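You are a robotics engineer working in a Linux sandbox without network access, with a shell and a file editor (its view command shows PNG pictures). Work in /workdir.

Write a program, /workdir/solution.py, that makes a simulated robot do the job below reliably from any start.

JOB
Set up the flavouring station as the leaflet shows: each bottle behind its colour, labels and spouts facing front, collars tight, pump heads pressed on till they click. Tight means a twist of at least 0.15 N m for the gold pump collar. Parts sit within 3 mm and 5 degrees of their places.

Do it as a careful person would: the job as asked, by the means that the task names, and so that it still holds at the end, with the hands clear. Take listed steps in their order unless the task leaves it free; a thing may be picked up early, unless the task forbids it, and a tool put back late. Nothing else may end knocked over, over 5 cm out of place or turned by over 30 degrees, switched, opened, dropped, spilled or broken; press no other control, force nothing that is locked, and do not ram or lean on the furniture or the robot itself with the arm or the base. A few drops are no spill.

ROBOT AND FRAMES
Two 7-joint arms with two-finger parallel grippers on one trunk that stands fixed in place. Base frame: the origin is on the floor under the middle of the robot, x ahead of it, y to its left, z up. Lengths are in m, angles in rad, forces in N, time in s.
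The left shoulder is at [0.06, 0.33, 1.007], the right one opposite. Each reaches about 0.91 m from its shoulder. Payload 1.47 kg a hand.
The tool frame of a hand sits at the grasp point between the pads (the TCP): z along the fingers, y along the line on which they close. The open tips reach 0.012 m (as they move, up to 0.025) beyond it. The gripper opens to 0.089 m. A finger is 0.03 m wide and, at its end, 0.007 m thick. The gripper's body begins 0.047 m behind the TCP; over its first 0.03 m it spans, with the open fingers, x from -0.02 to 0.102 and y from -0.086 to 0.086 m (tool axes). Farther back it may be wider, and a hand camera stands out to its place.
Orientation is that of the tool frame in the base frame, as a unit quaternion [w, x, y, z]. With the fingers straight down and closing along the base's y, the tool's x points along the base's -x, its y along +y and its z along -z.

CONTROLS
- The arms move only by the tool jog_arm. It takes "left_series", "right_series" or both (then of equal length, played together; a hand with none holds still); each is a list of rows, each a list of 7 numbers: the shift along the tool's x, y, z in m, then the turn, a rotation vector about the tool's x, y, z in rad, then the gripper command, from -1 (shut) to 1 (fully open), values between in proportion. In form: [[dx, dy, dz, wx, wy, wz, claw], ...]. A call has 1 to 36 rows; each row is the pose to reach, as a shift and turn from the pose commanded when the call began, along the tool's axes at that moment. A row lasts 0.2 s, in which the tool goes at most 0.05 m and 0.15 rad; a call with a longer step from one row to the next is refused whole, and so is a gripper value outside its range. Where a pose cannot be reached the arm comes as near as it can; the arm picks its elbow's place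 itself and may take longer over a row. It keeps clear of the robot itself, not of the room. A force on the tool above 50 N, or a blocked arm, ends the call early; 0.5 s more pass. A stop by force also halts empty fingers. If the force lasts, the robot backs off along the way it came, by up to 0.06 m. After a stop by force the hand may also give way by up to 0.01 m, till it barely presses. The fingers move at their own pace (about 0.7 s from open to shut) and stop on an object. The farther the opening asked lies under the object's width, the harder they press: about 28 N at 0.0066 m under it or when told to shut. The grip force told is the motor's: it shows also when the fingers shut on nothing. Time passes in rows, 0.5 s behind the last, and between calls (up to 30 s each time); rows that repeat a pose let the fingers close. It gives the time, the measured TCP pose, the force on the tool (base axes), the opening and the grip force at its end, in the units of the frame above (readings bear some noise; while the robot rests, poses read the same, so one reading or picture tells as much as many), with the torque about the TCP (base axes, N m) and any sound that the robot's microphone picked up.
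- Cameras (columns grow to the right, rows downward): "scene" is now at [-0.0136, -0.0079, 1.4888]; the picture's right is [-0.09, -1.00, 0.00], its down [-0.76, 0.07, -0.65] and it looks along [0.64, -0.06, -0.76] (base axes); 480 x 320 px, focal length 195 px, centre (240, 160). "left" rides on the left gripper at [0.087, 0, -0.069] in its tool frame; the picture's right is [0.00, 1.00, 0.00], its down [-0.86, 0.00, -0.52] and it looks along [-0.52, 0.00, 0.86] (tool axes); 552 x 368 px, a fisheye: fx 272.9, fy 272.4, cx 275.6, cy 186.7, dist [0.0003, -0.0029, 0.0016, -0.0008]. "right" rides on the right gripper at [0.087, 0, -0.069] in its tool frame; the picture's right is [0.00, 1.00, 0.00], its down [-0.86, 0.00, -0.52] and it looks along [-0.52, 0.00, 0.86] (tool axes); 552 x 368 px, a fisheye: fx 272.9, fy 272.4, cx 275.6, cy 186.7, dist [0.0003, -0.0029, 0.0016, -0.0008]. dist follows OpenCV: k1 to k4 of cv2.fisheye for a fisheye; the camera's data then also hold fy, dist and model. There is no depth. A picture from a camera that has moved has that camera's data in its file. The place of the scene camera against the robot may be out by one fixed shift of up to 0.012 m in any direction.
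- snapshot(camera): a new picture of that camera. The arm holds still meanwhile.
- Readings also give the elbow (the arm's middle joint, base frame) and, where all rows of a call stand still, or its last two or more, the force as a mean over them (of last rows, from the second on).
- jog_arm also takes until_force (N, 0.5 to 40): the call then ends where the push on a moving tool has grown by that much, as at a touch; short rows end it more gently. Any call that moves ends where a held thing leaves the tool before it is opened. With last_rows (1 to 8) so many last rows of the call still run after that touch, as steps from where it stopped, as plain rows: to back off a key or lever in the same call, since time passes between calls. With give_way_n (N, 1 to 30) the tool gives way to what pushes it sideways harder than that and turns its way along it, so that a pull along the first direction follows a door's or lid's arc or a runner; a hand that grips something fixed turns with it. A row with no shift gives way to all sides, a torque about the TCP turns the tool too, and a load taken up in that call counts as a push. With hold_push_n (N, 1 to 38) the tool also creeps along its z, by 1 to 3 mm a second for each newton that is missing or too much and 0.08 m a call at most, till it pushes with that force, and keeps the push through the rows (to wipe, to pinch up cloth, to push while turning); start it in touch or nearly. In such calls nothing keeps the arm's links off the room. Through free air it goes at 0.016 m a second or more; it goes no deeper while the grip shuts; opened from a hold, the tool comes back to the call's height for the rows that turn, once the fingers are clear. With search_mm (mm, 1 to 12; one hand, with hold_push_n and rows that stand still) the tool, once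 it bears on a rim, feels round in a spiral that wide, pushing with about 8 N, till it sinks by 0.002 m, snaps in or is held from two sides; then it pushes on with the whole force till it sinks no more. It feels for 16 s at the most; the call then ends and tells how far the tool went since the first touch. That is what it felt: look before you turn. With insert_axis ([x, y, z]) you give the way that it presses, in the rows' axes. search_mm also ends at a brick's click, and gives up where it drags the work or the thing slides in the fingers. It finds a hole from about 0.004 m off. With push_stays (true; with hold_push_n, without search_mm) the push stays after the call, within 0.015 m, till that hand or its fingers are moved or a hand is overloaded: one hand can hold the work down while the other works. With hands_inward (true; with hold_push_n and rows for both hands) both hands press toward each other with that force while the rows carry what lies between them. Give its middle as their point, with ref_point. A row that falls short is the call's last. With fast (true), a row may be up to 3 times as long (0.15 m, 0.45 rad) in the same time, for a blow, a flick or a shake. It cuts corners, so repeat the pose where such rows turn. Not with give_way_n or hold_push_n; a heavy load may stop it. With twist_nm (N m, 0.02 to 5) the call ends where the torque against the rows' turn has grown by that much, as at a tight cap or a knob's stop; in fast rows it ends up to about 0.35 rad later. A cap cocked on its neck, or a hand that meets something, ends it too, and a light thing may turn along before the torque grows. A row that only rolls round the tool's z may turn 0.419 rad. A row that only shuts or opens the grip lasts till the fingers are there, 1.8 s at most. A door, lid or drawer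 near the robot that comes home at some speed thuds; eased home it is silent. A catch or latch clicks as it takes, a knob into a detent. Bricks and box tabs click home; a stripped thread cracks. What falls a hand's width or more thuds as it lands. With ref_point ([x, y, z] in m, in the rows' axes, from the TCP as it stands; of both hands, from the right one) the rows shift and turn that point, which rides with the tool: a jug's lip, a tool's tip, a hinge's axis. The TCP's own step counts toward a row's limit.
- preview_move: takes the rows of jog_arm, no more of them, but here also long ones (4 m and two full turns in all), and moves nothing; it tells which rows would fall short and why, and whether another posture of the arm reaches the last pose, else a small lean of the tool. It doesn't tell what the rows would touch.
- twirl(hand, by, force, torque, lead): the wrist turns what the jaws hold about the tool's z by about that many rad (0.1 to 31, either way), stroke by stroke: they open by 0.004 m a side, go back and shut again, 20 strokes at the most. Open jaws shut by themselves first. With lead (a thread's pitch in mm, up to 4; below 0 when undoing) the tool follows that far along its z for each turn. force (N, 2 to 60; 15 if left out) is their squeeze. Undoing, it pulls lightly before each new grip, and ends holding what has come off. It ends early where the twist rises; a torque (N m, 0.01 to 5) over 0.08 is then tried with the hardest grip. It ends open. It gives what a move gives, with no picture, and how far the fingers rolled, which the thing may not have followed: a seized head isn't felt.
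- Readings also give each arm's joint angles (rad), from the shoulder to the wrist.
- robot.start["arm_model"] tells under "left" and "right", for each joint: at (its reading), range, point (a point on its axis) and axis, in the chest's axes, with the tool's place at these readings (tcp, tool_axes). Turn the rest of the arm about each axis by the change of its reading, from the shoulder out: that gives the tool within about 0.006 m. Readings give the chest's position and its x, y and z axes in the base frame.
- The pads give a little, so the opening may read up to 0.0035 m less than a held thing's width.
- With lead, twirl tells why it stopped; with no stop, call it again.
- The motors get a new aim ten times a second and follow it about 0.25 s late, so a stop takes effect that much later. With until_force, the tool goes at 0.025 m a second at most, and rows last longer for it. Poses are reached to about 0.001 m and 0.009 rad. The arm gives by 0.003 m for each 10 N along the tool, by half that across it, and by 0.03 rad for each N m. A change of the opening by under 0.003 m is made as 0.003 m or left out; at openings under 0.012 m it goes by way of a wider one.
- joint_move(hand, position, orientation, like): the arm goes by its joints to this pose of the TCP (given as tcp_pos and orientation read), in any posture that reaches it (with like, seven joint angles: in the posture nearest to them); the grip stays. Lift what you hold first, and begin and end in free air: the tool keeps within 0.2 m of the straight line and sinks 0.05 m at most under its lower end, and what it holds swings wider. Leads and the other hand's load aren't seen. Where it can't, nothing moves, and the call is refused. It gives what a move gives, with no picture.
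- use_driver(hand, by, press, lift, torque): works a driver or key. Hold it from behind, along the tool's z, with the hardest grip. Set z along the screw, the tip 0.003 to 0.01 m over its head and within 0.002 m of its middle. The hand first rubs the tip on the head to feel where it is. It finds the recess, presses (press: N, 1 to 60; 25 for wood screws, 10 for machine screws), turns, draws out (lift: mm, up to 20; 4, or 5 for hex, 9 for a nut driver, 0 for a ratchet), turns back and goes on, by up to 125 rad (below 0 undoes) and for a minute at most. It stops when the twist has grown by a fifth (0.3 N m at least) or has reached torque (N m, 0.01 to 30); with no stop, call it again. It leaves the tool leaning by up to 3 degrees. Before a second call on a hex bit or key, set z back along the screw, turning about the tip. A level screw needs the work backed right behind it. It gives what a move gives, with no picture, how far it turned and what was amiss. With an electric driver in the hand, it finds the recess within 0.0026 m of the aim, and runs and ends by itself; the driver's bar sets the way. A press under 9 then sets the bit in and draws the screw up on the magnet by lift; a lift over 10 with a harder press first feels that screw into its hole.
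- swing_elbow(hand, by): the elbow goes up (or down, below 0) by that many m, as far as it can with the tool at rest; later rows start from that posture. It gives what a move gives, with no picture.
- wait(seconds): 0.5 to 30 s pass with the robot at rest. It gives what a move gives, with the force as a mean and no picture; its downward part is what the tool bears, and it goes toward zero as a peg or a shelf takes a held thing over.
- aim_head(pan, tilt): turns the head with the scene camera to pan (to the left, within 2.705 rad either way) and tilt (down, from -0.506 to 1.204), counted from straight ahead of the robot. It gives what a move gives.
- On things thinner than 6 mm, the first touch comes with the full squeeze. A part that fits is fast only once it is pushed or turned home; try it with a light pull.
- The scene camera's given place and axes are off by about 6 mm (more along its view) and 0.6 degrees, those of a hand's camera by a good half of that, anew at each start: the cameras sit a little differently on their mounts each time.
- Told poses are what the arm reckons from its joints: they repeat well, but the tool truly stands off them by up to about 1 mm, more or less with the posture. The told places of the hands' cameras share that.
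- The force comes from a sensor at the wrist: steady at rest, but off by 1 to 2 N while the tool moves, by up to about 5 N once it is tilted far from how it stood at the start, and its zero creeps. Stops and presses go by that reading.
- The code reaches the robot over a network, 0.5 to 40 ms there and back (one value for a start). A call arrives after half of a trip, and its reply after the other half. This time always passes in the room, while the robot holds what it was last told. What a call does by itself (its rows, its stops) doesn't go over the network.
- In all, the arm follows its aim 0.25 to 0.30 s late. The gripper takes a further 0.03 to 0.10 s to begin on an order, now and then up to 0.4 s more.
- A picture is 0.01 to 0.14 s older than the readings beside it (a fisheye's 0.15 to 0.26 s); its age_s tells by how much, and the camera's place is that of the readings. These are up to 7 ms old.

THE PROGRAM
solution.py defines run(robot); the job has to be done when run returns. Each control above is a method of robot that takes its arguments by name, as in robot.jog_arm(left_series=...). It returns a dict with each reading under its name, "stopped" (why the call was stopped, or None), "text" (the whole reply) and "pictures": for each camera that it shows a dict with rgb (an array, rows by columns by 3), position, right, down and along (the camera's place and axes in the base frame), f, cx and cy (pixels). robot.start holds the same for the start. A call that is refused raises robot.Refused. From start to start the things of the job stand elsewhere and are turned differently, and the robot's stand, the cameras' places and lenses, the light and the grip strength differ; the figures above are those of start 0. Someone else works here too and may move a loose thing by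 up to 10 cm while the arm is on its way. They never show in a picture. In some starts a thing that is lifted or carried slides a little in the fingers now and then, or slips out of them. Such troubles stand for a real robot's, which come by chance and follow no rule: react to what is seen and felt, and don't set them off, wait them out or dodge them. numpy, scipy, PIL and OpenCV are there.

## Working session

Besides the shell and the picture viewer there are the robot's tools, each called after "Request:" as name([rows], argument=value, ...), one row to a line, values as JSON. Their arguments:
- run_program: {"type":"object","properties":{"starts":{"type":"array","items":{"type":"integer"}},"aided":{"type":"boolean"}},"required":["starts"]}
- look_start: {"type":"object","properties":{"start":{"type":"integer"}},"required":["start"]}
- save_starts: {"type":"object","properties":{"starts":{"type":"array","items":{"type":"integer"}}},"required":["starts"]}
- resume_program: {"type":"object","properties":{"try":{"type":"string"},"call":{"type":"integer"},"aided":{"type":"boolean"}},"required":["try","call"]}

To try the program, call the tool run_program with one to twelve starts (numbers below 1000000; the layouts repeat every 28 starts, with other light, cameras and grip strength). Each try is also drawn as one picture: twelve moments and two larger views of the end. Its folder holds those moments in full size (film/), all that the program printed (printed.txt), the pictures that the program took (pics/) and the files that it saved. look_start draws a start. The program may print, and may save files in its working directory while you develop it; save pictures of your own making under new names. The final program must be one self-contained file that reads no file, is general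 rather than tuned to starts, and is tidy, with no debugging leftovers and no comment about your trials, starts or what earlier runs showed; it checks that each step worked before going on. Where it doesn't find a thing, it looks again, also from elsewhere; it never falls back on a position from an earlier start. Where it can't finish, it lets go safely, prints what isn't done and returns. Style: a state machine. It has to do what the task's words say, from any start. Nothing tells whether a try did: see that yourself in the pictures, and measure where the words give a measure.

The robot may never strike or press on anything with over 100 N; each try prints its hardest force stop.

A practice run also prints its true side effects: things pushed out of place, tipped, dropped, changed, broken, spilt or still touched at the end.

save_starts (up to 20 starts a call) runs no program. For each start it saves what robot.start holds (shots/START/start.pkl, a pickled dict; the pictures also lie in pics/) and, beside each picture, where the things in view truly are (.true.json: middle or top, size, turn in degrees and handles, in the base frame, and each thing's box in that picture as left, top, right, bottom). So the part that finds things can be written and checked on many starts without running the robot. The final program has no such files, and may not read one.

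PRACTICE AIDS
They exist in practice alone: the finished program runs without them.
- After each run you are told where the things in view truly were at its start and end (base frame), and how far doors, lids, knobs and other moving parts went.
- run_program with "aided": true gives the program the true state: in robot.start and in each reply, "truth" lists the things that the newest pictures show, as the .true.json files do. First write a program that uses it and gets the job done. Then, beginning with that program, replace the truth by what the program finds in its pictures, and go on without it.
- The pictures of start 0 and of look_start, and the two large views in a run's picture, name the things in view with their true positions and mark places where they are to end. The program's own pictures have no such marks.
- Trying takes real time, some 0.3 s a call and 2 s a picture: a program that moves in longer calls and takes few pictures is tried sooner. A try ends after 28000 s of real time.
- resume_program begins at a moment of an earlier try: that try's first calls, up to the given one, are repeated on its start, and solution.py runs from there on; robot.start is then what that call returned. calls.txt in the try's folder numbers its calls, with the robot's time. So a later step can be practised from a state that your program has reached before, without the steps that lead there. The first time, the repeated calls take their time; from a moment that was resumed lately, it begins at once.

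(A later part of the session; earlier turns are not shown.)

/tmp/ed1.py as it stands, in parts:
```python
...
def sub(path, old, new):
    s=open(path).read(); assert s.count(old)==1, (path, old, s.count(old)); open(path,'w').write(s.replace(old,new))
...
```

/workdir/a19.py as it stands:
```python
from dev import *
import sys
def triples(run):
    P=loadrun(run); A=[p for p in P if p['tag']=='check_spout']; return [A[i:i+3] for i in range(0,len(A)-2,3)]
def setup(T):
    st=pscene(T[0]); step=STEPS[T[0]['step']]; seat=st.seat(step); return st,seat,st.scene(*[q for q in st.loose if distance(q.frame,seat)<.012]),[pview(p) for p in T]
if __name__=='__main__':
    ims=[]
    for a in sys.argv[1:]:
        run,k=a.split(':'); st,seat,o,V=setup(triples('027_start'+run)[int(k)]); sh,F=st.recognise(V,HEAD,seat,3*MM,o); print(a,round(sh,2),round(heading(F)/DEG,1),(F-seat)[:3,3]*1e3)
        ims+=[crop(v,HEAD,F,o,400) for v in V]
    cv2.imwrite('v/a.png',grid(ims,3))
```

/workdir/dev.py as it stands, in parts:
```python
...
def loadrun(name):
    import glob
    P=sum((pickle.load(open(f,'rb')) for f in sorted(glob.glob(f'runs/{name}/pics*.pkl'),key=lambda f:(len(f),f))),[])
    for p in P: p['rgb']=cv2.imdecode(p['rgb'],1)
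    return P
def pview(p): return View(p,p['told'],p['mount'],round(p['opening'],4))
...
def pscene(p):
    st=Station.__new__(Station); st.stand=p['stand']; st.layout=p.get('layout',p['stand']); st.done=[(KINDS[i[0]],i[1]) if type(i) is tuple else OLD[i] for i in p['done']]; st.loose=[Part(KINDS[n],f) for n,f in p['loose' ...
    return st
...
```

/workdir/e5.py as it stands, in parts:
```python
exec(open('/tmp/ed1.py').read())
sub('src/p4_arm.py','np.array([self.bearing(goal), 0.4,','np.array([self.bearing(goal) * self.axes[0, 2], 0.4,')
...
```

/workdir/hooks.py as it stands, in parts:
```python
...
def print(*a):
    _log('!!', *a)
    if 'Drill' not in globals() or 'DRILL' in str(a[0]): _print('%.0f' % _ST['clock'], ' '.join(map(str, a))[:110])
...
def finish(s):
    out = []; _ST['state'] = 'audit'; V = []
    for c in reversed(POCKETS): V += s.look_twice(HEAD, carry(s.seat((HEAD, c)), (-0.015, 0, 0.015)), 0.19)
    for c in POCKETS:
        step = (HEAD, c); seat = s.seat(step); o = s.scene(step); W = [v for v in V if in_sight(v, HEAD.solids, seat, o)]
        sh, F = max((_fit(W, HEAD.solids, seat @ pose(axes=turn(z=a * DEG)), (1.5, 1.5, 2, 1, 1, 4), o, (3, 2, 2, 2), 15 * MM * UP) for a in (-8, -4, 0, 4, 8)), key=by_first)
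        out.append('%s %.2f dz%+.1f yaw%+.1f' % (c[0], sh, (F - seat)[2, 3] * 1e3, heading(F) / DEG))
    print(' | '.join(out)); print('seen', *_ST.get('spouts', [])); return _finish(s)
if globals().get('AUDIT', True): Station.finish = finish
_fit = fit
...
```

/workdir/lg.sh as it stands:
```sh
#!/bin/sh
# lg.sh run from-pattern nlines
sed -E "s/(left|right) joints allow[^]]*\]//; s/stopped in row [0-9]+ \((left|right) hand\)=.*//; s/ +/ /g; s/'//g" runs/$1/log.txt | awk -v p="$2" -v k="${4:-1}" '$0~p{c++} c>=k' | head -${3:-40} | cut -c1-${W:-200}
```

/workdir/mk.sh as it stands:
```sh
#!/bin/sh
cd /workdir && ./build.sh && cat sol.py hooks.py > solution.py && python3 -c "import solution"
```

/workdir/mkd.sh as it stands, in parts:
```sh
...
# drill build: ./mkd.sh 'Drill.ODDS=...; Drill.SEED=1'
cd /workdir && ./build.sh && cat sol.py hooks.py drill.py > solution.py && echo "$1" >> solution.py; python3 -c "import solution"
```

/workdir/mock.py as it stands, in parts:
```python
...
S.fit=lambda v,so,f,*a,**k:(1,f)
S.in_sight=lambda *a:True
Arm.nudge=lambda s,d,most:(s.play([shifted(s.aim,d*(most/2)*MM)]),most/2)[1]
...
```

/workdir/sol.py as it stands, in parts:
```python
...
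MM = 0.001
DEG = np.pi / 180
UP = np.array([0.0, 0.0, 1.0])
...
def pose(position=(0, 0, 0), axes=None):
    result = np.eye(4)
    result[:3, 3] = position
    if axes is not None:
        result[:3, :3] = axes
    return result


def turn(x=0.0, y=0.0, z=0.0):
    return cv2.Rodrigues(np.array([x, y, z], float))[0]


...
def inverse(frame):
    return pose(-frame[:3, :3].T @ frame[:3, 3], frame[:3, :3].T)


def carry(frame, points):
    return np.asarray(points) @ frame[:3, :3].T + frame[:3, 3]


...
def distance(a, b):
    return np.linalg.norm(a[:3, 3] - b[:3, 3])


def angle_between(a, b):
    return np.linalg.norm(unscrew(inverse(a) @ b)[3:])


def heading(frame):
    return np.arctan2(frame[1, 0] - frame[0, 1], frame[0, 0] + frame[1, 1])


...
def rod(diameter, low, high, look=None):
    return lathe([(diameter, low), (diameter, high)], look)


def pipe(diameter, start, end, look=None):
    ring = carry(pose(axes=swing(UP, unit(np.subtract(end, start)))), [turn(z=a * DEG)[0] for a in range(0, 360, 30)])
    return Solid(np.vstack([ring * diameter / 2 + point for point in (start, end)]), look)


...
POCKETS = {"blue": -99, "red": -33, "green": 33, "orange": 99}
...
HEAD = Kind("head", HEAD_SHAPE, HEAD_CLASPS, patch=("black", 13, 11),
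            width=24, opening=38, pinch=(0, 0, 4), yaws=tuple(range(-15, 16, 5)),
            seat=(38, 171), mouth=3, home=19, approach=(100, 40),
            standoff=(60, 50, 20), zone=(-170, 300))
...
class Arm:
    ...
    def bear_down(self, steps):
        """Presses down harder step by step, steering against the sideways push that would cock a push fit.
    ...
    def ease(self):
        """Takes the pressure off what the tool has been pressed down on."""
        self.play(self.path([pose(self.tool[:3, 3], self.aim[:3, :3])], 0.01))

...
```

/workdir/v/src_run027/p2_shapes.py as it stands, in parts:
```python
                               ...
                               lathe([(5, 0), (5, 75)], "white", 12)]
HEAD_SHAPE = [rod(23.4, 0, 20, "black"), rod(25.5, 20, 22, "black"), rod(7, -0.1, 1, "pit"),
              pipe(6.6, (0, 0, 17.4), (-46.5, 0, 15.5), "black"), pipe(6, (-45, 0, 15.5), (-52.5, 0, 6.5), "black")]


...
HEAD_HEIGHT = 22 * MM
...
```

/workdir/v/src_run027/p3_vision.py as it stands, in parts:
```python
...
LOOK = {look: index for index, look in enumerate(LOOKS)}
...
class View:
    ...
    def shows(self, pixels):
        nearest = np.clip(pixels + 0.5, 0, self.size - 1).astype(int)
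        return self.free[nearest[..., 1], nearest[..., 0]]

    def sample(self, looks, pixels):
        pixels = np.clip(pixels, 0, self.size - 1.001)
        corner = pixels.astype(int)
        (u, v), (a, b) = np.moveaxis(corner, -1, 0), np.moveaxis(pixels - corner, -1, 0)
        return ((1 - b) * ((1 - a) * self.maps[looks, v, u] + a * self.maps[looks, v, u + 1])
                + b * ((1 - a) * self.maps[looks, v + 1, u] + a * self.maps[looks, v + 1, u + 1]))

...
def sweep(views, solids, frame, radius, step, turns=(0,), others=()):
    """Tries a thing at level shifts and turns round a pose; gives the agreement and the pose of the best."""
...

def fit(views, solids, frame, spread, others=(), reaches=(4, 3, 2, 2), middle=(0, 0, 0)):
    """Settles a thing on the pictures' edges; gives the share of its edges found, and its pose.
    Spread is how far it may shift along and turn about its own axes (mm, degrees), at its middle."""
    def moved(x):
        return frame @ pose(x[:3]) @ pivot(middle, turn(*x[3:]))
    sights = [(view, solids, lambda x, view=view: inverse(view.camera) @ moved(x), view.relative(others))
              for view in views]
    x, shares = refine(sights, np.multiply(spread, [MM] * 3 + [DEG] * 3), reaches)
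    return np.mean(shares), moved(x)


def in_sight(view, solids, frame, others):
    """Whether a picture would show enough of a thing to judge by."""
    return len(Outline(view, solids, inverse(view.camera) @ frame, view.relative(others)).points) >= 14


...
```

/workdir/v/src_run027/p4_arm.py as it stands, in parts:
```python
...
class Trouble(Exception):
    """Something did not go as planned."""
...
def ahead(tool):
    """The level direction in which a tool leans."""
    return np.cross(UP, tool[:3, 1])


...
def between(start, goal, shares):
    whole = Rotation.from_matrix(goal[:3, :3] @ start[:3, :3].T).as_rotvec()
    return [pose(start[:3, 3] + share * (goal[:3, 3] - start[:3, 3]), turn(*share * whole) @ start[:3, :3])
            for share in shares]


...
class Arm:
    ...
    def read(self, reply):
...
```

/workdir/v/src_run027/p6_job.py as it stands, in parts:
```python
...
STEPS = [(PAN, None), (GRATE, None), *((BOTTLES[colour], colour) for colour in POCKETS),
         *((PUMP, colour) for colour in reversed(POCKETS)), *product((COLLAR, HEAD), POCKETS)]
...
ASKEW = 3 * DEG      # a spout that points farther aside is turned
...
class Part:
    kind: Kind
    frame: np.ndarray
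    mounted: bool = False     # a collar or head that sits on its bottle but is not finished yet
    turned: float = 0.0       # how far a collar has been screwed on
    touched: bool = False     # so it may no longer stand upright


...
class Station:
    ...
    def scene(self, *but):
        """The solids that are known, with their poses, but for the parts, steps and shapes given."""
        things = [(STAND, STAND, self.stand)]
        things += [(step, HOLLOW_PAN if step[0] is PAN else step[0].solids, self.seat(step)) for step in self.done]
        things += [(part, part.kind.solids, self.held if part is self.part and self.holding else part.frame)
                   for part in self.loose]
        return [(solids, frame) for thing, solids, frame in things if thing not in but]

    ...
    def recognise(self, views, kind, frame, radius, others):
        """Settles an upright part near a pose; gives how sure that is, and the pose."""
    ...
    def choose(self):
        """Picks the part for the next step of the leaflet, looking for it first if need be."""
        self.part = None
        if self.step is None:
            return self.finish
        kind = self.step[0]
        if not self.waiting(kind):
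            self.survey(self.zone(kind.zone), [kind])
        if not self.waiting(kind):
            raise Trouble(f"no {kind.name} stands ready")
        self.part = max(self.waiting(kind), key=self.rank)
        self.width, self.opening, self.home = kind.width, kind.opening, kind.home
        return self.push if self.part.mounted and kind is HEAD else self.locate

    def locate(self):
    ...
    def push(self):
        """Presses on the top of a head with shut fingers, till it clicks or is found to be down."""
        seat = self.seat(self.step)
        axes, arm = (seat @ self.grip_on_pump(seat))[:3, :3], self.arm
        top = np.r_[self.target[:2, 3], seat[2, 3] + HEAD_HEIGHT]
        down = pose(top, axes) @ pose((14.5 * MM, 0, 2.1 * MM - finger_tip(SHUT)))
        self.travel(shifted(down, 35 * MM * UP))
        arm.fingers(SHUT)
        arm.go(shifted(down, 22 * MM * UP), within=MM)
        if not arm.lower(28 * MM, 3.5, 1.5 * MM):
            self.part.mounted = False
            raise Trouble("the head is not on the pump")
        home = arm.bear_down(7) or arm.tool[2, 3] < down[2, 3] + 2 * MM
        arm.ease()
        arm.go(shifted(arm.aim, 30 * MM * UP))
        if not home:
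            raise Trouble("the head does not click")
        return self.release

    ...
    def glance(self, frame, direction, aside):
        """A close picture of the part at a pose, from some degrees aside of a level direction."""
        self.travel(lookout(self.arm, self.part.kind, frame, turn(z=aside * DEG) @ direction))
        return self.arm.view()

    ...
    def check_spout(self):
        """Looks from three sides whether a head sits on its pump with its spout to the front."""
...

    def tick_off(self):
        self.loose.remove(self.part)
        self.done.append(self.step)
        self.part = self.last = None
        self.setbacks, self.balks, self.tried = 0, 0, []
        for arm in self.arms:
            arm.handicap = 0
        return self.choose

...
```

```bash
cd /workdir && grep -E '^  #(1228|1229|1230) ' runs/027_start136/log.txt | cut -c1-420; echo; for r in 025_start5; do grep -A16 '^PUSH' runs/$r/log.txt | grep -E 'until_force|PUSH|!!' | sed 's/ T .* op/ op/; s/J \[[^]]*\]//; s/  */ /g' | cut -c1-130 | head -40; done; echo; grep -h -A7 '^PRESS' runs/027_start14[05]/log.txt | grep -E 'until_force|PRESS' | sed 's/ T .* op/ op/; s/J \[[^]]*\]//; s/  */ /g' | cut -c1-130 | head -30
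```

```text
  #1228 1834.9 jog_ r n=7 {'until_force': 30} [780.5 -92.2 964.2] F [-3.1 -1.6 27.3] T -0.08 0.32 0.02 op 0.0 J [ 0.3  0.7 -0.   1.2 -0.   0.8  0.1]   right joints allow a turn about the tool's z of=[3.316, -3.491]
  #1229 1837.6 jog_ r n=8 {'until_force': 30} [780.1 -92.6 964.7] F [0.3 0.2 2.2] T -0.04 0.16 0.00 op 0.0 J [ 0.3  0.7 -0.   1.2 -0.   0.7  0.1] stopped in row 8 (right hand): the arm was blocked; the commanded pose is now the measured one  right joints allow a turn about the tool's z of=[3.316, -3.491] stops so far=1 stopped in row 8 (right hand)=the arm was blocked; the commanded pose is now the measured one
  #1230 1839.5 jog_ r n=7 {'until_force': 30} [780.6 -92.5 964.7] F [-0.6 -0.4  7.2] T -0.05 0.18 0.02 op 0.0 J [ 0.3  0.7 -0.   1.2 -0.   0.7  0.1]   right joints allow a turn about the tool's z of=[3.316, -3.491] stops so far=1

PUSH ('head', 'blue')
 #268 420.9 jog_ l n=19 {'until_force': 3.5} [730.8 4.9 969.1] F [-0.5 0.5 0.6] op 0.0 stopped in row left joints allow a turn abo
 #269 423.4 jog_ l n=10 {'until_force': 30} [731.7 4.5 968.9] F [-0.5 0.5 9.5] op 0.0 left joints allow a turn about the tool's z 
 #270 426.2 jog_ l n=11 {'until_force': 30} [733. 4.3 968.7] F [-1. 1.3 17.2] op 0.0 left joints allow a turn about the tool's z o
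 #271 428.8 jog_ l n=10 {'until_force': 30} [733.7 4.2 968.2] F [-2.6 2.2 25.7] op 0.0 left joints allow a turn about the tool's z
 #272 432.1 jog_ l n=11 {'until_force': 30} [735.4 4.1 968.7] F [-1. 1. 2.9] op 0.0 stopped in row 11 (left hand): the arm was blo
 #273 434.9 jog_ l n=11 {'until_force': 30} [736.2 3.6 968.6] F [-1.9 2.2 11.3] op 0.0 left joints allow a turn about the tool's z
 #274 437.6 jog_ l n=11 {'until_force': 30} [737.1 3.5 968.4] F [-2.2 2.2 19. ] op 0.0 left joints allow a turn about the tool's z
!! push: the head does not click
PUSH ('head', 'blue')
 #289 459.2 jog_ l n=19 {'until_force': 3.5} [731. 5.1 969. ] F [-0.5 0.6 1. ] op 0.0 stopped in row left joints allow a turn abou
 #290 462.0 jog_ l n=11 {'until_force': 30} [732. 4.7 968.8] F [-1.1 1. 9.9] op 0.0 left joints allow a turn about the tool's z of
 #291 464.6 jog_ l n=10 {'until_force': 30} [732.1 4.7 968.5] F [-2.3 2.1 18.3] op 0.0 left joints allow a turn about the tool's z
 #292 467.3 jog_ l n=11 {'until_force': 30} [733.8 4.4 968.3] F [-3.9 3.4 26.8] op 0.0 left joints allow a turn about the tool's z
 #293 470.6 jog_ l n=11 {'until_force': 30} [734.7 5. 969.1] F [-1.4 0.8 3.9] op 0.0 stopped in row 11 (left hand): the arm was bl
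 #294 473.4 jog_ l n=11 {'until_force': 30} [735.9 4.8 969. ] F [-2.3 1.9 11.7] op 0.0 left joints allow a turn about the tool's z
 #295 476.0 jog_ l n=10 {'until_force': 30} [737.1 4.6 969.1] F [-2.9 2.6 20.1] op 0.0 left joints allow a turn about the tool's z
!! push: the head does not click
PUSH ('head', 'blue')
 #310 499.5 jog_ l n=19 {'until_force': 3.5} [731. 5.7 968.8] F [-0.8 0.5 1. ] op 0.0 stopped in row left joints allow a turn abou
 #311 502.1 jog_ l n=10 {'until_force': 30} [731.6 5.5 968.7] F [-1.8 1.5 9.5] op 0.0 left joints allow a turn about the tool's z 
 #312 504.9 jog_ l n=11 {'until_force': 30} [732.4 5.5 968.5] F [-2.4 1.9 18.5] op 0.0 left joints allow a turn about the tool's z
 #313 507.5 jog_ l n=10 {'until_force': 30} [734.2 5.3 968.3] F [-3.4 3.2 26.9] op 0.0 left joints allow a turn about the tool's z
 #314 510.6 jog_ l n=10 {'until_force': 30} [735.8 5.4 969. ] F [-1.2 0.9 3.1] op 0.0 stopped in row 10 (left hand): the arm was b
 #315 513.3 jog_ l n=11 {'until_force': 30} [736.8 5.5 969.1] F [-2.2 1.8 12. ] op 0.0 left joints allow a turn about the tool's z
 #316 516.1 jog_ l n=11 {'until_force': 30} [738.2 5. 968.7] F [-4. 3.3 20.4] op 0.0 left joints allow a turn about the tool's z o
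!! push: the head does not click
PUSH ('head', 'blue')
 #338 548.4 jog_ r n=19 {'until_force': 3.5} [730.5 7.2 969.6] F [-0.4 0.2 1.1] op 0.0 stopped in row right joints allow a turn ab
 #339 551.0 jog_ r n=10 {'until_force': 30} [731.1 7.3 969.3] F [-1.2 0.4 9.4] op 0.0 right joints allow a turn about the tool's z
 #340 553.6 jog_ r n=10 {'until_force': 30} [732.7 8. 969.1] F [-2.2 -0.4 18.5] op 0.0 right joints allow a turn about the tool's 
 #341 556.4 jog_ r n=11 {'until_force': 30} [733.1 8.3 968.8] F [-3.4 -1. 27.1] op 0.0 right joints allow a turn about the tool's 
 #342 559.4 jog_ r n=10 {'until_force': 30} [735. 8. 969.] F [-1. -0.3 2.9] op 0.0 stopped in row 10 (right hand): the arm was blo
PUSH ('head', 'blue')
 #366 596.4 jog_ l n=19 {'until_force': 3.5} [730.7 5. 968.3] F [-0.5 0.3 0.7] op 0.0 stopped in row left joints allow a turn abou
 #367 599.2 jog_ l n=11 {'until_force': 30} [731. 4.3 967.7] F [-1.8 0.6 9.5] op 0.0 left joints allow a turn about the tool's z o
 #368 601.7 jog_ l n=10 {'until_force': 30} [731.6 3.8 965.2] F [-2.3 1.3 16. ] op 0.0 snap left joints allow a turn about the too

PRESS ('head', 'blue')
 #924 1481.4 jog_ r n=7 {'until_force': 30} [ 676.1 -194.6 950.5] F [-2.4 -0.4 21.7] op 23.5 right joints allow a turn about the t
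 #925 1483.3 jog_ r n=7 {'until_force': 30} [ 674.8 -194.6 945.9] F [-2.6 -0.4 23.8] op 23.5 snap right joints allow a turn about 
PRESS ('head', 'red')
 #1082 1685.0 jog_ r n=7 {'until_force': 30} [ 675. -129.3 950.5] F [-2.7 -0.3 21.5] op 23.5 right joints allow a turn about the t
 #1083 1687.0 jog_ r n=7 {'until_force': 30} [ 674.2 -129.5 945.9] F [ 1.1 1.2 21.9] op 23.5 snap right joints allow a turn about 
PRESS ('head', 'green')
 #1206 1844.2 jog_ l n=7 {'until_force': 30} [675.3 -61.8 946.6] F [-2.2 1.6 17.8] op 23.5 snap left joints allow a turn about the
PRESS ('head', 'orange')
 #1298 1960.2 jog_ l n=7 {'until_force': 30} [676.9 3.5 945.8] F [-3.9 2.1 19. ] op 23.5 snap left joints allow a turn about the t
PRESS ('head', 'blue')
 #973 1508.8 jog_ l n=7 {'until_force': 30} [722.5 6.8 946.6] F [-0.9 -0.3 15.8] op 23.5 snap left joints allow a turn about the t
PRESS ('head', 'red')
 #1020 1566.1 jog_ l n=7 {'until_force': 30} [723.6 72.8 950. ] F [-2.7 0. 20.5] op 24.0 left joints allow a turn about the tool's
 #1021 1568.1 jog_ l n=7 {'until_force': 30} [723.3 72.9 946.2] F [ 0.4 -1.2 22.5] op 24.0 snap left joints allow a turn about the
PRESS ('head', 'green')
 #1066 1621.7 jog_ l n=7 {'until_force': 30} [722.7 136.9 950.2] F [-2.9 1. 21.3] op 24.0 left joints allow a turn about the tool'
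 #1067 1623.6 jog_ l n=7 {'until_force': 30} [722.4 137.3 945.2] F [ 0.1 -0.3 21.8] op 24.0 snap left joints allow a turn about th
PRESS ('head', 'orange')
 #1112 1677.0 jog_ l n=7 {'until_force': 30} [724.6 203.7 950.3] F [-2.4 0.9 22.1] op 24.0 left joints allow a turn about the tool
 #1113 1679.0 jog_ l n=7 {'until_force': 30} [723.9 203.5 945.1] F [-3.1 -0.1 23.7] op 24.0 snap left joints allow a turn about th
```

```bash
cd /workdir && diff -r v/src_run023 src
```

```text
diff -r v/src_run023/p2_shapes.py src/p2_shapes.py
107c107
< HEAD_TRAVEL = 8 * MM
---
> HEAD_TRAVEL = 6.5 * MM
diff -r v/src_run023/p3_vision.py src/p3_vision.py
207c207
< def sweep(view, solids, frame, radius, step, turns=(0,), others=()):
---
> def sweep(views, solids, frame, radius, step, turns=(0,), others=()):
209,212d208
<     to_camera = inverse(view.camera)
<     outline = Outline(view, solids, to_camera @ frame, view.relative(others), most=90)
<     if len(outline.points) < 10:
<         return 0.0, frame
215d210
<     width = max(1.2, 0.7 * step * view.focal[0] / np.linalg.norm(frame[:3, 3] - view.camera[:3, 3]))
217c212,220
<     scores = np.array([outline.agreement(view, to_camera @ f, shifts @ to_camera[:3, :3].T, width) for f in frames])
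---
>     scores = np.zeros((len(frames), len(shifts)))
>     for view in views:
>         to_camera = inverse(view.camera)
>         outline = Outline(view, solids, to_camera @ frame, view.relative(others), most=90)
>         width = max(1.2, 0.7 * step * view.focal[0] / np.linalg.norm(frame[:3, 3] - view.camera[:3, 3]))
>         if len(outline.points) >= 10:
>             scores += [outline.agreement(view, to_camera @ f, shifts @ to_camera[:3, :3].T, width) for f in frames]
>     if not scores.any():
>         return 0.0, frame
219c222
<     return scores[which, where], shifted(frames[which], shifts[where])
---
>     return scores[which, where] / len(views), shifted(frames[which], shifts[where])
246c249
<     found = sorted((sweep(view, solids, pose(spot, turn(z=yaw * DEG)), cell, step, turns)
---
>     found = sorted((sweep([view], solids, pose(spot, turn(z=yaw * DEG)), cell, step, turns)
diff -r v/src_run023/p4_arm.py src/p4_arm.py
234a235,244
>     def bear_down(self, steps):
>         """Presses down harder step by step, steering against the sideways push that would cock a push fit.
>         Tells whether there was a click."""
>         spot, idle = self.tool[:3, 3], self.force
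>         for _ in range(steps):
>             if not self.clicked:
>                 aside = (spot - self.tool[:3, 3] + (self.force - idle) * MM) * (1, 1, 0)
>                 self.feel([shifted(self.aim, aside - 6.3 * MM * UP)], 30, MM)
>         return self.clicked
> 
237c247
<         self.play(self.path([shifted(self.aim, (self.tool[2, 3] - self.aim[2, 3]) * UP)], 0.01))
---
>         self.play(self.path([pose(self.tool[:3, 3], self.aim[:3, :3])], 0.01))
diff -r v/src_run023/p5_plan.py src/p5_plan.py
28a29,32
> def grip_poses(kind, tilt):
>     return [grip_pose(kind, yaw, tilt) for yaw in (np.multiply(kind.yaws, DEG) if kind.yaws else YAWS)]
> 
> 
84a89,94
> def hemmed_in(kind, frame, obstacles):
>     """Whether other things leave the fingers no room round an upright part."""
>     points = near(obstacles, pinch_point(kind, frame))
>     return all(room(frame @ grip, kind.opening * MM, points) < MM for grip in grip_poses(kind, BEST_TILT))
> 
> 
92c102
<             grips = [grip_pose(kind, yaw, tilt) for yaw in (np.multiply(kind.yaws, DEG) if kind.yaws else YAWS)]
---
>             grips = grip_poses(kind, tilt)
200c210
<         grips = [grip_pose(COLLAR, yaw, tilt) for yaw in YAWS]
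---
>         grips = grip_poses(COLLAR, tilt)
diff -r v/src_run023/p6_job.py src/p6_job.py
16c16,17
< TIGHT = 0.24
---
> TIGHT = 0.24         # N m, well above the twist that is asked for
> ASKEW = 3 * DEG      # a spout that points farther aside is turned
23c24
<     mounted: bool = False     # a collar or head that sits on its bottle but is not fast yet
---
>     mounted: bool = False     # a collar or head that sits on its bottle but is not finished yet
68c69,71
<                 state = self.recover if self.setbacks <= MOST_SETBACKS else self.give_up
---
>                 state = self.recover
>             if state and self.setbacks > MOST_SETBACKS:
>                 state = self.give_up
89a93,96
>     def round_bottle(self):
>         """Points on what stands round the bottle that is being fitted."""
>         return cloud(self.scene(self.part, *(step for step in self.done if step[1] == self.step[1])))
> 
104a112,116
>     def rank(self, part):
>         """Orders parts of one kind: one that is on its bottle, one with room round it, one begun with, a near one."""
>         free = not hemmed_in(part.kind, part.frame, cloud(self.scene(part)))
>         return part.mounted, free, part.touched, -distance(part.frame, self.bench)
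> 
140a153,155
>     def take_arm_for(self, point):
>         self.take_arm(self.arms[0 if point[1] > 0 else 1])
> 
147,149c162,164
<     def recognise(self, view, kind, frame, radius, others):
<         """Settles a waiting part near a pose; gives how sure that is, and the pose."""
<         turns = np.arange(-4, 4.1, 1 if kind.corner else 4) * DEG if kind.yaws else [0]
---
>     def recognise(self, views, kind, frame, radius, others):
>         """Settles an upright part near a pose; gives how sure that is, and the pose."""
>         turns = np.arange(-4, 4.1, 1 if kind.corner else 2 if kind is HEAD else 4) * DEG if kind.yaws else [0]
152,153c167,168
<             frame = sweep(view, kind.afar, frame, radius, 2 * MM, turns, others)[1]
<             frame = sweep(view, kind.solids, frame, 8 * MM, MM, turns, others)[1]
---
>             frame = sweep(views, kind.afar, frame, radius, 2 * MM, turns, others)[1]
>             frame = sweep(views, kind.solids, frame, 8 * MM, MM, turns, others)[1]
155,156c170,171
<             frame = fit([view], kind.solids, frame, spread, others, middle=middle)[1]
<             return max((fit([view], kind.solids, frame @ pose((0, bars * 8 * MM, 0)), spread, others, (2, 2, 2), middle)
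---
>             frame = fit(views, kind.solids, frame, spread, others, middle=middle)[1]
>             return max((fit(views, kind.solids, frame @ pose((0, bars * 8 * MM, 0)), spread, others, (2, 2, 2), middle)
158,159c173,181
<         frame = sweep(view, kind.solids, frame, radius, 2 * MM, turns, others)[1]
<         return fit([view], kind.solids, frame, (3, 3, 0.5, 0.1, 0.1, 4 if kind.yaws else 0.01), others, middle=middle)
---
>         spread, best = (3, 3, 0.5, 0.1, 0.1, 4 if kind.yaws else 0.01), (0, frame)
>         for yaw in sorted(range(-180, 180, 12), key=abs) if kind is HEAD else [0]:    # a spout may point anywhere
>             guess = sweep(views, kind.solids, frame @ pose(axes=turn(z=yaw * DEG)), radius, 2 * MM, turns, others)[1]
>             share, guess = fit(views, kind.solids, guess, spread, others, middle=middle)
>             if share > best[0] + 0.1 * (abs(yaw) > 40):
>                 best = share, guess
>             if share > 0.8:
>                 break
>         return best
166c188
<         found = [self.recognise(view, kind, frame, 4 * MM, [])
---
>         found = [self.recognise([view], kind, frame, 4 * MM, [])
186c208
<         self.take_arm(self.arms[0 if centre[1] > 0 else 1])
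---
>         self.take_arm_for(centre)
192a215,228
>     def review(self, part):
>         """Looks whether a part's neighbours are still where they were, and for those that are not."""
>         neighbours = [other for other in self.loose if other is not part and distance(other.frame, part.frame) < 0.15]
>         if not neighbours:
>             return
>         centre = np.r_[part.frame[:2, 3], self.stand[2, 3]]
>         self.take_arm_for(centre)
>         view = self.look_at(centre, shift=(-120 * any(other.kind.is_bottle for other in neighbours), 0, 0))
>         gone = [other for other in neighbours if in_sight(view, other.kind.solids, other.frame, self.scene(other))
>                 and self.recognise([view], other.kind, other.frame, 4 * MM, self.scene(other))[0] < 0.45]
>         self.loose = [other for other in self.loose if other not in gone]
>         for other in gone:
>             self.survey(np.r_[other.frame[:2, 3], self.stand[2, 3]], [other.kind])
> 
195c231
<         self.take_arm(self.arms[0 if centre[1] > 0 else 1])
---
>         self.take_arm_for(centre)
324,325c360
<         self.part = max(self.waiting(kind),
<                         key=lambda part: (part.mounted, part.touched, -distance(part.frame, self.bench)))
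---
>         self.part = max(self.waiting(kind), key=self.rank)
335,336c370
<             own = [step for step in self.done if step[1] == self.step[1]]
<             arm, self.grip, self.stroke = choose_stroke(self.arms, seat, cloud(self.scene(part, *own)))
---
>             arm, self.grip, self.stroke = choose_stroke(self.arms, seat, self.round_bottle())
342,345c376,378
<         share, frame = self.recognise(arm.view(), kind, part.frame, (4 if kind is PAN else 10) * MM, self.scene(part))
<         if share > 0.55:
<             part.frame = frame
<         elif share < 0.35 or not part.mounted:
---
>         radius = (4 if kind is PAN else 10) * MM
>         share, frame = self.recognise([arm.view()], kind, part.frame, radius, self.scene(part))
>         if share < (0.35 if part.mounted else 0.55):
347a381,385
>         turned = angle_between(part.frame, frame)
>         if share > 0.55:
>             part.frame = frame
>         if turned > 15 * DEG:
>             raise Trouble(f"the {kind.name} has been turned")
466,467c504
<         self.arm.lower(19 * MM, 26, MM)
<         return self.arm.clicked or before - self.height() > 1.8 * MM
---
>         return self.arm.bear_down(3) or before - self.height() > 1.8 * MM
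545,550c582,583
<         arm = self.arm
<         for _ in range(3):
<             if not arm.clicked:
<                 arm.lower(8 * MM, 30, MM)
<         clicked = arm.clicked
<         arm.ease()
---
>         clicked = self.arm.bear_down(4)
>         self.arm.ease()
555a589,594
>     def grip_on_pump(self, frame):
>         """Chooses the arm for a head that sits on its pump; gives the tool's pose in the head's frame."""
>         arm, grip, _ = choose_grip(self.arms, HEAD, frame, self.seat(self.step), self.round_bottle())
>         self.take_arm(arm)
>         return grip
> 
558,560c597,600
<         arm = self.arm
<         top = np.r_[self.target[:2, 3], self.seat(self.step)[2, 3] + HEAD_HEIGHT]
<         down = pose(top, (self.target @ self.put)[:3, :3]) @ pose((14.5 * MM, 0, 2.1 * MM - finger_tip(SHUT)))
---
>         seat = self.seat(self.step)
>         axes, arm = (seat @ self.grip_on_pump(seat))[:3, :3], self.arm
>         top = np.r_[self.target[:2, 3], seat[2, 3] + HEAD_HEIGHT]
>         down = pose(top, axes) @ pose((14.5 * MM, 0, 2.1 * MM - finger_tip(SHUT)))
567,570c607
<         for _ in range(6):
<             if not arm.clicked and arm.force[2] < 45:
<                 arm.lower(10 * MM, 30, MM)
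<         home = arm.clicked or arm.tool[2, 3] < down[2, 3] + 2 * MM
---
>         home = arm.bear_down(7) or arm.tool[2, 3] < down[2, 3] + 2 * MM
575c612,620
<         return self.tick_off
---
>         return self.release
> 
>     def turn_spout(self):
>         """Takes a head that has clicked and turns it on its stem till the spout faces front."""
>         frame = self.part.frame
>         self.setbacks += 1
>         self.clasp(frame @ self.grip_on_pump(frame))
>         self.arm.go(pivot(frame[:3, 3], turn(z=heading(self.stand) - heading(frame))) @ self.arm.aim)
>         return self.release
586c631,636
<         return self.tick_off if self.part.mounted else self.verify
---
>         return {COLLAR: self.tick_off, HEAD: self.check_spout}.get(self.part.kind, self.verify)
> 
>     def glance(self, frame, direction, aside):
>         """A close picture of the part at a pose, from some degrees aside of a level direction."""
>         self.travel(lookout(self.arm, self.part.kind, frame, turn(z=aside * DEG) @ direction))
>         return self.arm.view()
590,592c640,642
<         arm, kind, seat = self.arm, self.part.kind, self.seat(self.step)
<         others, direction = self.scene(self.part), ahead(arm.aim)
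<         for aside in (0, 1, -1):
---
>         kind, seat = self.part.kind, self.seat(self.step)
>         others, direction = self.scene(self.part), ahead(self.arm.aim)
>         for side in (0, 1, -1):
594c644
<                 view = self.look_at(seat[:3, 3] - (0.09, 0, 0), 0.24, (0, 60 * aside, 0))
---
>                 view = self.look_at(seat[:3, 3] - (0.09, 0, 0), 0.24, (0, 60 * side, 0))
597,598c647
<                 self.travel(lookout(arm, kind, seat, turn(z=20 * aside * DEG) @ direction))
<                 share, frame = self.recognise(arm.view(), kind, seat, 3 * MM, others)
---
>                 share, frame = self.recognise([self.glance(seat, direction, 20 * side)], kind, seat, 3 * MM, others)
602a652,661
>     def check_spout(self):
>         """Looks from three sides whether a head sits on its pump with its spout to the front."""
>         seat = self.seat(self.step)
>         views = [self.glance(seat, seat[:3, 0], aside * self.arm.side) for aside in (-25, 0, 25)]
>         share, frame = self.recognise(views, HEAD, seat, 3 * MM, self.scene(self.part))
>         if share < 0.45:
>             raise Trouble("the head does not sit in its place")
>         self.part.frame = frame
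>         return self.turn_spout if angle_between(frame, seat) > ASKEW else self.tick_off
> 
650a710,711
>         if part.touched:
>             self.review(part)
652c713
<         if not part.touched:
---
>         if not part.touched and self.balks < 3:
718,719d778
<         if self.setbacks > MOST_SETBACKS:
<             return self.give_up
```

```bash
cd /workdir && cat > /tmp/e28.py <<'EOF'
exec(open('/tmp/ed1.py').read())
import re
V='src/p3_vision.py'; J='src/p6_job.py'; S='src/p2_shapes.py'; A='src/p4_arm.py'
old=open('v/src_run023/p3_vision.py').read(); new=open(V).read()
def block(t,a,b): return t[t.index(a):t.index(b,t.index(a))]
new=new.replace(block(new,'def sweep(','def fit(views'),block(old,'def sweep(','def fit(views')).replace('sweep([view], ','sweep(view, ')
open(V,'w').write(new)
t=open(J).read()
t=t.replace('def recognise(self, views,','def recognise(self, view,').replace('sweep(views,','sweep(view,').replace('= fit(views, kind.solids','= fit([view], kind.solids').replace('max((fit(views, kind.solids','max((fit([view], kind.solids')
t=t.replace('self.recognise([view],','self.recognise(view,').replace('self.recognise([arm.view()],','self.recognise(arm.view(),').replace('self.recognise([self.glance(seat, direction, 20 * side)],','self.recognise(self.glance(seat, direction, 20 * side),')
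open(J,'w').write(t)
sub(S,'''HEAD_SHAPE = [rod(23.4, 0, 20, "black"), rod(25.5, 20, 22, "black"), rod(7, -0.1, 1, "pit"),
              pipe(6.6, (0, 0, 17.4), (-46.5, 0, 15.5), "black"), pipe(6, (-45, 0, 15.5), (-52.5, 0, 6.5), "black")]
''','''HEAD_CAP = [rod(23.4, 0, 20, "black"), rod(25.5, 20, 22, "black")]
HEAD_SHAPE = HEAD_CAP + [rod(7, -0.1, 1, "pit"), pipe(6.6, (0, 0, 17.4), (-46.5, 0, 15.5), "black"),
                         pipe(6, (-45, 0, 15.5), (-52.5, 0, 6.5), "black")]
SPOUT_STRIP = MM * np.array([np.linspace((-16, y, 16.75), (-44, y, 15.6), 29) for y in np.linspace(-3.3, 3.3, 9)])
''')
sub(V,'''def in_sight(view''','''def find_spout(view, frame):
    """How sure it is (at most 1) where an upright head's spout points, and the head's pose turned to match.
    Of all strips that run out from the cap, the spout is the one that is as black as the cap all along."""
    angles, local = np.arange(-180, 180, 0.5) * DEG, inverse(view.camera) @ frame
    pixels = view.pixels(np.array([carry(local @ pose(axes=turn(z=angle)), SPOUT_STRIP) for angle in angles]))
    colours = np.stack([view.sample(LOOK[look], pixels) for look in ("white", "wood", "green")], axis=-1)
    cap = view.sample(LOOK["white"], view.pixels(carry(local, HEAD_HEIGHT * UP)))
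    uneven = np.abs(colours - np.median(colours, axis=2, keepdims=True)).sum(-1)
    tinted = np.abs(colours[..., 1:]).sum(-1)
    lighter = np.maximum(np.percentile(colours[..., 0].mean(2), 25, axis=1) - cap, 0)
    costs = (uneven + tinted + 100 * ~view.shows(pixels)).mean((1, 2)) + 2 * lighter
    best = angles[costs.argmin()]
    rival = costs[np.cos(angles - best) < np.cos(15 * DEG)].min()
    return 1 - costs.min() / rival, frame @ pose(axes=turn(z=best))


def in_sight(view''')
between(J,'    def check_spout(self):','    def tick_off(self):','''    def check_spout(self):
        """Looks whether a head sits on its pump with its spout to the front; in doubt, from other sides too."""
        seat, direction = self.seat(self.step), ahead(self.arm.aim)
        for side in (0, 1, -1):
            view = self.glance(seat, direction, 20 * side)
            share, cap = fit([view], HEAD_CAP, seat, (2, 2, 0.3, 0.1, 0.1, 0.01), self.scene(self.part), (5, 4, 3, 2))
            sureness, frame = find_spout(view, cap)
            if share > 0.35 and sureness > 0.3:
                self.part.frame = frame
                return self.turn_spout if angle_between(frame, seat) > ASKEW else self.tick_off
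        raise Trouble("the head does not sit in its place")

''')
sub(J,'down[2, 3] + 2 * MM','down[2, 3] + 3.5 * MM')
EOF
cat /tmp/ed1.py; python3 /tmp/e28.py && ./build.sh && awk 'length>120' src/*.py; sed -n '/def check_spout/,/def tick_off/p' src/p6_job.py
```

```text
import re
def sub(path, old, new):
    s=open(path).read(); assert s.count(old)==1, (path, old, s.count(old)); open(path,'w').write(s.replace(old,new))
def between(path, a, b, new):
    s=open(path).read(); i=s.index(a); j=s.index(b,i) if b else len(s); open(path,'w').write(s[:i]+new+s[j:])
    def check_spout(self):
        """Looks whether a head sits on its pump with its spout to the front; in doubt, from other sides too."""
        seat, direction = self.seat(self.step), ahead(self.arm.aim)
        for side in (0, 1, -1):
            view = self.glance(seat, direction, 20 * side)
            share, cap = fit([view], HEAD_CAP, seat, (2, 2, 0.3, 0.1, 0.1, 0.01), self.scene(self.part), (5, 4, 3, 2))
            sureness, frame = find_spout(view, cap)
            if share > 0.35 and sureness > 0.3:
                self.part.frame = frame
                return self.turn_spout if angle_between(frame, seat) > ASKEW else self.tick_off
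        raise Trouble("the head does not sit in its place")

    def tick_off(self):
```

```bash
cd /workdir && cat > /tmp/e29.py <<'EOF'
exec(open('/tmp/ed1.py').read())
J='src/p6_job.py'
sub(J,'''    turned: float = 0.0       # how far a collar has been screwed on
''','''    turned: float = 0.0       # how far a collar has been screwed on
    clicked: bool = False     # a head that has been pressed home
''')
sub(J,'''        return self.push if self.part.mounted and kind is HEAD else self.locate
''','''        if self.part.mounted and kind is HEAD:
            return self.check_spout if self.part.clicked else self.push
        return self.locate
''')
sub(J,'''        clicked = self.arm.bear_down(4)
        self.arm.ease()
        if clicked:
''','''        self.part.clicked = self.arm.bear_down(4)
        self.arm.ease()
        if self.part.clicked:
''')
sub(J,'        home = arm.bear_down(7) or','        self.part.clicked = arm.bear_down(7) or')
sub(J,'''        if not home:
            raise Trouble("the head does not click")''','''        if not self.part.clicked:
            raise Trouble("the head does not click")''')
sub(J,'''        raise Trouble("the head does not sit in its place")''','''        self.part.clicked = False
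        raise Trouble("the head does not sit in its place")''')
H='hooks.py'
between(H,"    for c in POCKETS:\n        step = (HEAD, c)","    print(' | '.join(out))",'''    for i, c in enumerate(reversed(POCKETS)):
        step = (HEAD, c); seat = s.seat(step); o = s.scene(step); W = [v for v in V if in_sight(v, HEAD.solids, seat, o)]
        E = [find_spout(v, _fit([v], HEAD_CAP, seat, (2, 2, .3, .1, .1, .01), o, (5, 4, 3, 2))[1]) for v in V[2 * i:2 * i + 2]]
        sh, F = _fit(W, HEAD_CAP, seat, (1.5, 1.5, 2, .1, .1, .01), o, (3, 2, 2, 2), 15 * MM * UP)
        out.append('%s dz%+.1f yaw %s' % (c[0], (F - seat)[2, 3] * 1e3, '/'.join('%.1f' % (heading(e[1]) / DEG) for e in E)))
''')
EOF
python3 /tmp/e29.py && ./build.sh && awk 'length>120' src/*.py; cat > a23.py <<'EOF'
from a19 import *
import time
R=[]
for run in sys.argv[1:]:
    P=loadrun(run); line=[]
    for i,p in enumerate(P):
        if p['tag']=='check_spout' or p['tag']=='verify' and p['part'][0]=='head':
            st=pscene(p); seat=st.seat(STEPS[p['step']]); o=st.scene(*[q for q in st.loose if distance(q.frame,seat)<.012]); v=pview(p); t=time.time()
            sh,cap=fit([v],HEAD_CAP,seat,(2,2,.3,.1,.1,.01),o,(5,4,3,2)); su,F=find_spout(v,cap); R.append((sh,su,time.time()-t,distance(cap,seat)*1e3)); line.append('%s%.1f'%(STEPS[p['step']][1][0],heading(F)/DEG))
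    print(run[-3:],' '.join(line[:27]))
print(np.percentile(R,(0,5,50,100),axis=0))
EOF
OMP_NUM_THREADS=1 python3 a23.py 027_start144 027_start128 027_start140 027_start145 027_start141 023_start130
```

```text
144 b-0.0 b-0.5 b-0.5 b8.0 b8.5 b8.0 b-0.5 b-1.0 b-0.5 r2.5 r2.0 r2.0 g-0.0 g-0.0 g-0.0 o-0.0 o-0.5 o-1.0 o6.0 o6.0 o5.5 o-0.5 o-0.0 o-0.5 o10.0 o10.0 o9.5
128 b-1.1 b-0.1 b-0.6 r-0.1 r-0.6 r-1.6 g0.4 g0.4 g0.4 o0.4 o0.4 o-1.6 o7.4 o6.9 o5.4 o-0.6 o-0.6 o-2.1 o5.4 o5.4 o3.9 o-1.1 o-0.6 o-2.1
140 b-1.1 b-1.1 b-1.1 b5.9 b5.9 b5.9 b-0.1 b-0.1 b0.4 b5.9 b5.9 b5.9 b-0.6 b-0.6 b-0.1 b8.4 b8.4 b8.4 b-0.6 b-1.1 b-0.6 r-1.1 r-1.1 r-1.1 r-22.6 r-22.1 r-22.1
145 b0.1 b0.6 b0.1 r1.6 r0.6 r0.6 g0.6 g-0.4 g0.1 o0.6 o0.6 o0.1
141 b1.6 b1.6 b2.1 r1.6 r1.6 r1.6 g1.1 g0.6 g1.1 o-0.9 o-0.9 o-0.9
130 
[[0.6  0.68 0.07 0.13]
 [0.66 0.7  0.07 0.23]
 [0.83 0.82 0.08 0.71]
 [0.96 0.91 0.09 1.64]]
```

```bash
cd /workdir && sed -i 's/^S.in_sight=lambda \*a:True/S.in_sight=lambda *a:True\nS.find_spout=lambda v,f:(1,f)/' mock.py && ls shots | tr '\n' ' ' && (OMP_NUM_THREADS=1 timeout 500 python3 mock.py 5 21 & OMP_NUM_THREADS=1 timeout 500 python3 mock.py 24 2; wait); ./mk.sh; cp -r src v/src_run028
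```

```text
0 1 10 11 12 13 14 15 16 17 18 19 2 20 21 22 23 24 25 26 27 28 29 3 30 31 32 33 34 35 36 37 38 39 4 5 6 7 8 9 5 [0.69 0.1 ] gt 0 done 18 calls 799 hops 301 elbow out 0.14 r21 r15 l20 l20 l20 l20 l20 l30 r30 r25 l20 r30/100 l20 l20/100 l20 l20/100 l20 l20/100 l25 l20 l20 l20
21 [ 0.74 -0.04] gt 0 done 18 calls 976 hops 355 elbow out 0.19 r21 r20 r45 l45 l35 l25 r40 r30 r25 r20 r20 r30/95 l40 r30/50 l35 r35/40 l25 l35/95 r25 l45 l35 l30
24 [0.74 0.01] gt 0 done 18 calls 980 hops 344 elbow out 0.21 r20 r20 l50 l35 l30 l25 r45 r35 r30 r25 l45 r30/90 l35 r35/45 l30 l30/40 l25 l30/90 l45 l35 l30 l25
2 [ 0.64 -0.1 ] gt 0 done 18 calls 805 hops 319 elbow out 0.18 r20 r15 r20 l30 l20 l20 r20 r20 r20 r20 r20 r20/100 l25 r20/100 l20 r20/100 l15 l20/100 r20 r20 l20 l15
```

```bash
cd /workdir && f(){ W=170 ./lg.sh $1 "$2" $3 $4 | sed 's/ T [^o]* op/ op/; s/J \[[^]]*\]//'; }; echo 143; grep -n -B14 -A3 'binds' runs/027_start143/log.txt | sed 's/J \[[^]]*\]//; s/  */ /g; s/\(left\|right\) joints allow.*//' | cut -c1-150; echo 128; grep -B12 'tuck: the' runs/027_start128/log.txt | sed 's/J \[[^]]*\]//; s/  */ /g; s/\(left\|right\) joints allow.*//' | cut -c1-130
```

```text
143
957- #691 979.7 jog_ l n=2 [770.8 18.1 915.8] F [-0.4 0.7 1.2] T -0.21 0.05 -0.09 op 35.7 
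958- #692 982.9 jog_ l n=9 {'twist_nm': 0.2} [769.5 24. 915.3] F [-0.1 -0.8 3.7] T 0.06 0.24 0.07 op 35.7 stopped in row 8 (left hand): the torque gre
959- #693 984.1 jog_ l n=3 [769.6 23.9 915.3] F [-0.7 -0.6 3.3] T 0.19 0.22 0.12 op 35.7 
960- #694 984.8 jog_ l n=1 [769.7 23.7 915.4] F [ 0.3 -0.8 2.8] T 0.15 0.17 0.11 op 35.7 
961- #695 985.9 jog_ l n=3 [769.7 23.7 915.3] F [-0.1 -0.7 2.4] T 0.12 0.12 0.10 op 35.7 
962- #696 986.6 jog_ l n=1 [769.9 24.2 915.3] F [-0.6 -0.9 2.5] T 0.11 0.11 0.13 op 35.7 
963- #697 987.8 jog_ l n=3 [769.8 24. 915.3] F [-0.1 -0.5 2.4] T 0.09 0.17 0.09 op 35.7 
964- #698 988.5 jog_ l n=1 [769.9 24. 915.3] F [-0.3 -0.7 2.3] T 0.20 0.13 0.15 op 35.7 
965- #699 989.6 jog_ l n=3 [769.9 24.1 915.3] F [-0.4 -0.7 2.3] T 0.16 0.14 0.11 op 35.7 
966- #700 990.3 jog_ l n=1 [770. 24.5 915.5] F [-0.3 -0.2 2.6] T 0.12 0.16 0.10 op 35.7 
967- #701 991.5 jog_ l n=3 [769.9 24.4 915.5] F [-0.3 -0.3 2.3] T 0.12 0.15 0.10 op 35.7 
968- #702 992.2 jog_ l n=1 [770.1 24.7 915.4] F [-0.2 -1.2 2.6] T 0.22 0.20 0.15 op 35.7 
969- #703 993.3 jog_ l n=3 [770. 24.7 915.5] F [-0.1 -1. 2.2] T 0.20 0.17 0.14 op 35.7 
970- #704 995.5 jog_ l n=8 {'twist_nm': 0.5} [770. 18.2 915.6] F [0.8 1.1 1.2] T -0.16 0.11 -0.09 op 35.7 
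971:!! tighten: the collar binds before it is down
972-RECOVER ('collar', 'red')
973- #705 996.6 jog_ l n=2 [770. 18.3 915.5] F [0.1 0.5 0.8] T -0.10 0.08 -0.04 op 47.7 
974- #706 998.1 jog_ l n=5 [769.9 18.4 965.8] F [0. 0.8 1.2] T -0.15 0.11 -0.07 op 47.7 
128
 #122 159.1 jog_ r n=4 [681.6 -51.1 807.1] F [-0.1 -0.7 -0.4] T 0.08 0.02 0.00 op 3.0 
 #123 160.4 jog_ r n=4 [681.7 -50.2 806.4] F [ 0.1 -0.7 -0.3] T 0.08 0.05 0.02 op 3.0 
 #124 161.8 jog_ r n=4 [681.7 -50.2 806.5] F [ 0.2 -0.8 -0.3] T 0.08 0.05 0.02 op 3.0 
 #125 163.1 jog_ r n=4 [681.9 -49.1 806.6] F [ 0.2 -0.7 -0.3] T 0.12 0.06 0.04 op 3.0 
 #126 164.5 jog_ r n=4 [682.2 -48.1 806.3] F [-0.1 -0.7 0. ] T 0.14 -0.01 0.01 op 3.0 
 #127 165.8 jog_ r n=4 [682.3 -47.5 806.8] F [ 0.1 -0.6 -0.3] T 0.08 0.05 0.02 op 3.0 
 #128 167.2 jog_ r n=4 [682.3 -47.4 806.9] F [-0.1 -0.5 -0.3] T 0.07 0.03 0.00 op 3.0 
 #129 168.5 jog_ r n=4 [682.3 -46.2 806.9] F [-0.2 -0.8 -0.2] T 0.03 0.00 -0.02 op 3.0 
 #130 169.9 jog_ r n=4 [681.8 -46.2 806.7] F [ 0.2 -3.1 0.3] T 0.02 0.03 -0.02 op 3.0 
 #131 171.6 jog_ r n=6 {'until_force': 7} [683. -47.7 802.8] F [-0.1 -1.1 1.4] T -0.17 0.00 -0.04 op 3.0 
 #132 172.8 jog_ r n=3 [683. -47.7 802.7] F [ 0.1 -0.3 2.1] T -0.15 -0.02 -0.04 op 3.0 
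 dip False height 9.6
!! tuck: the drip pan does not go into its place
```

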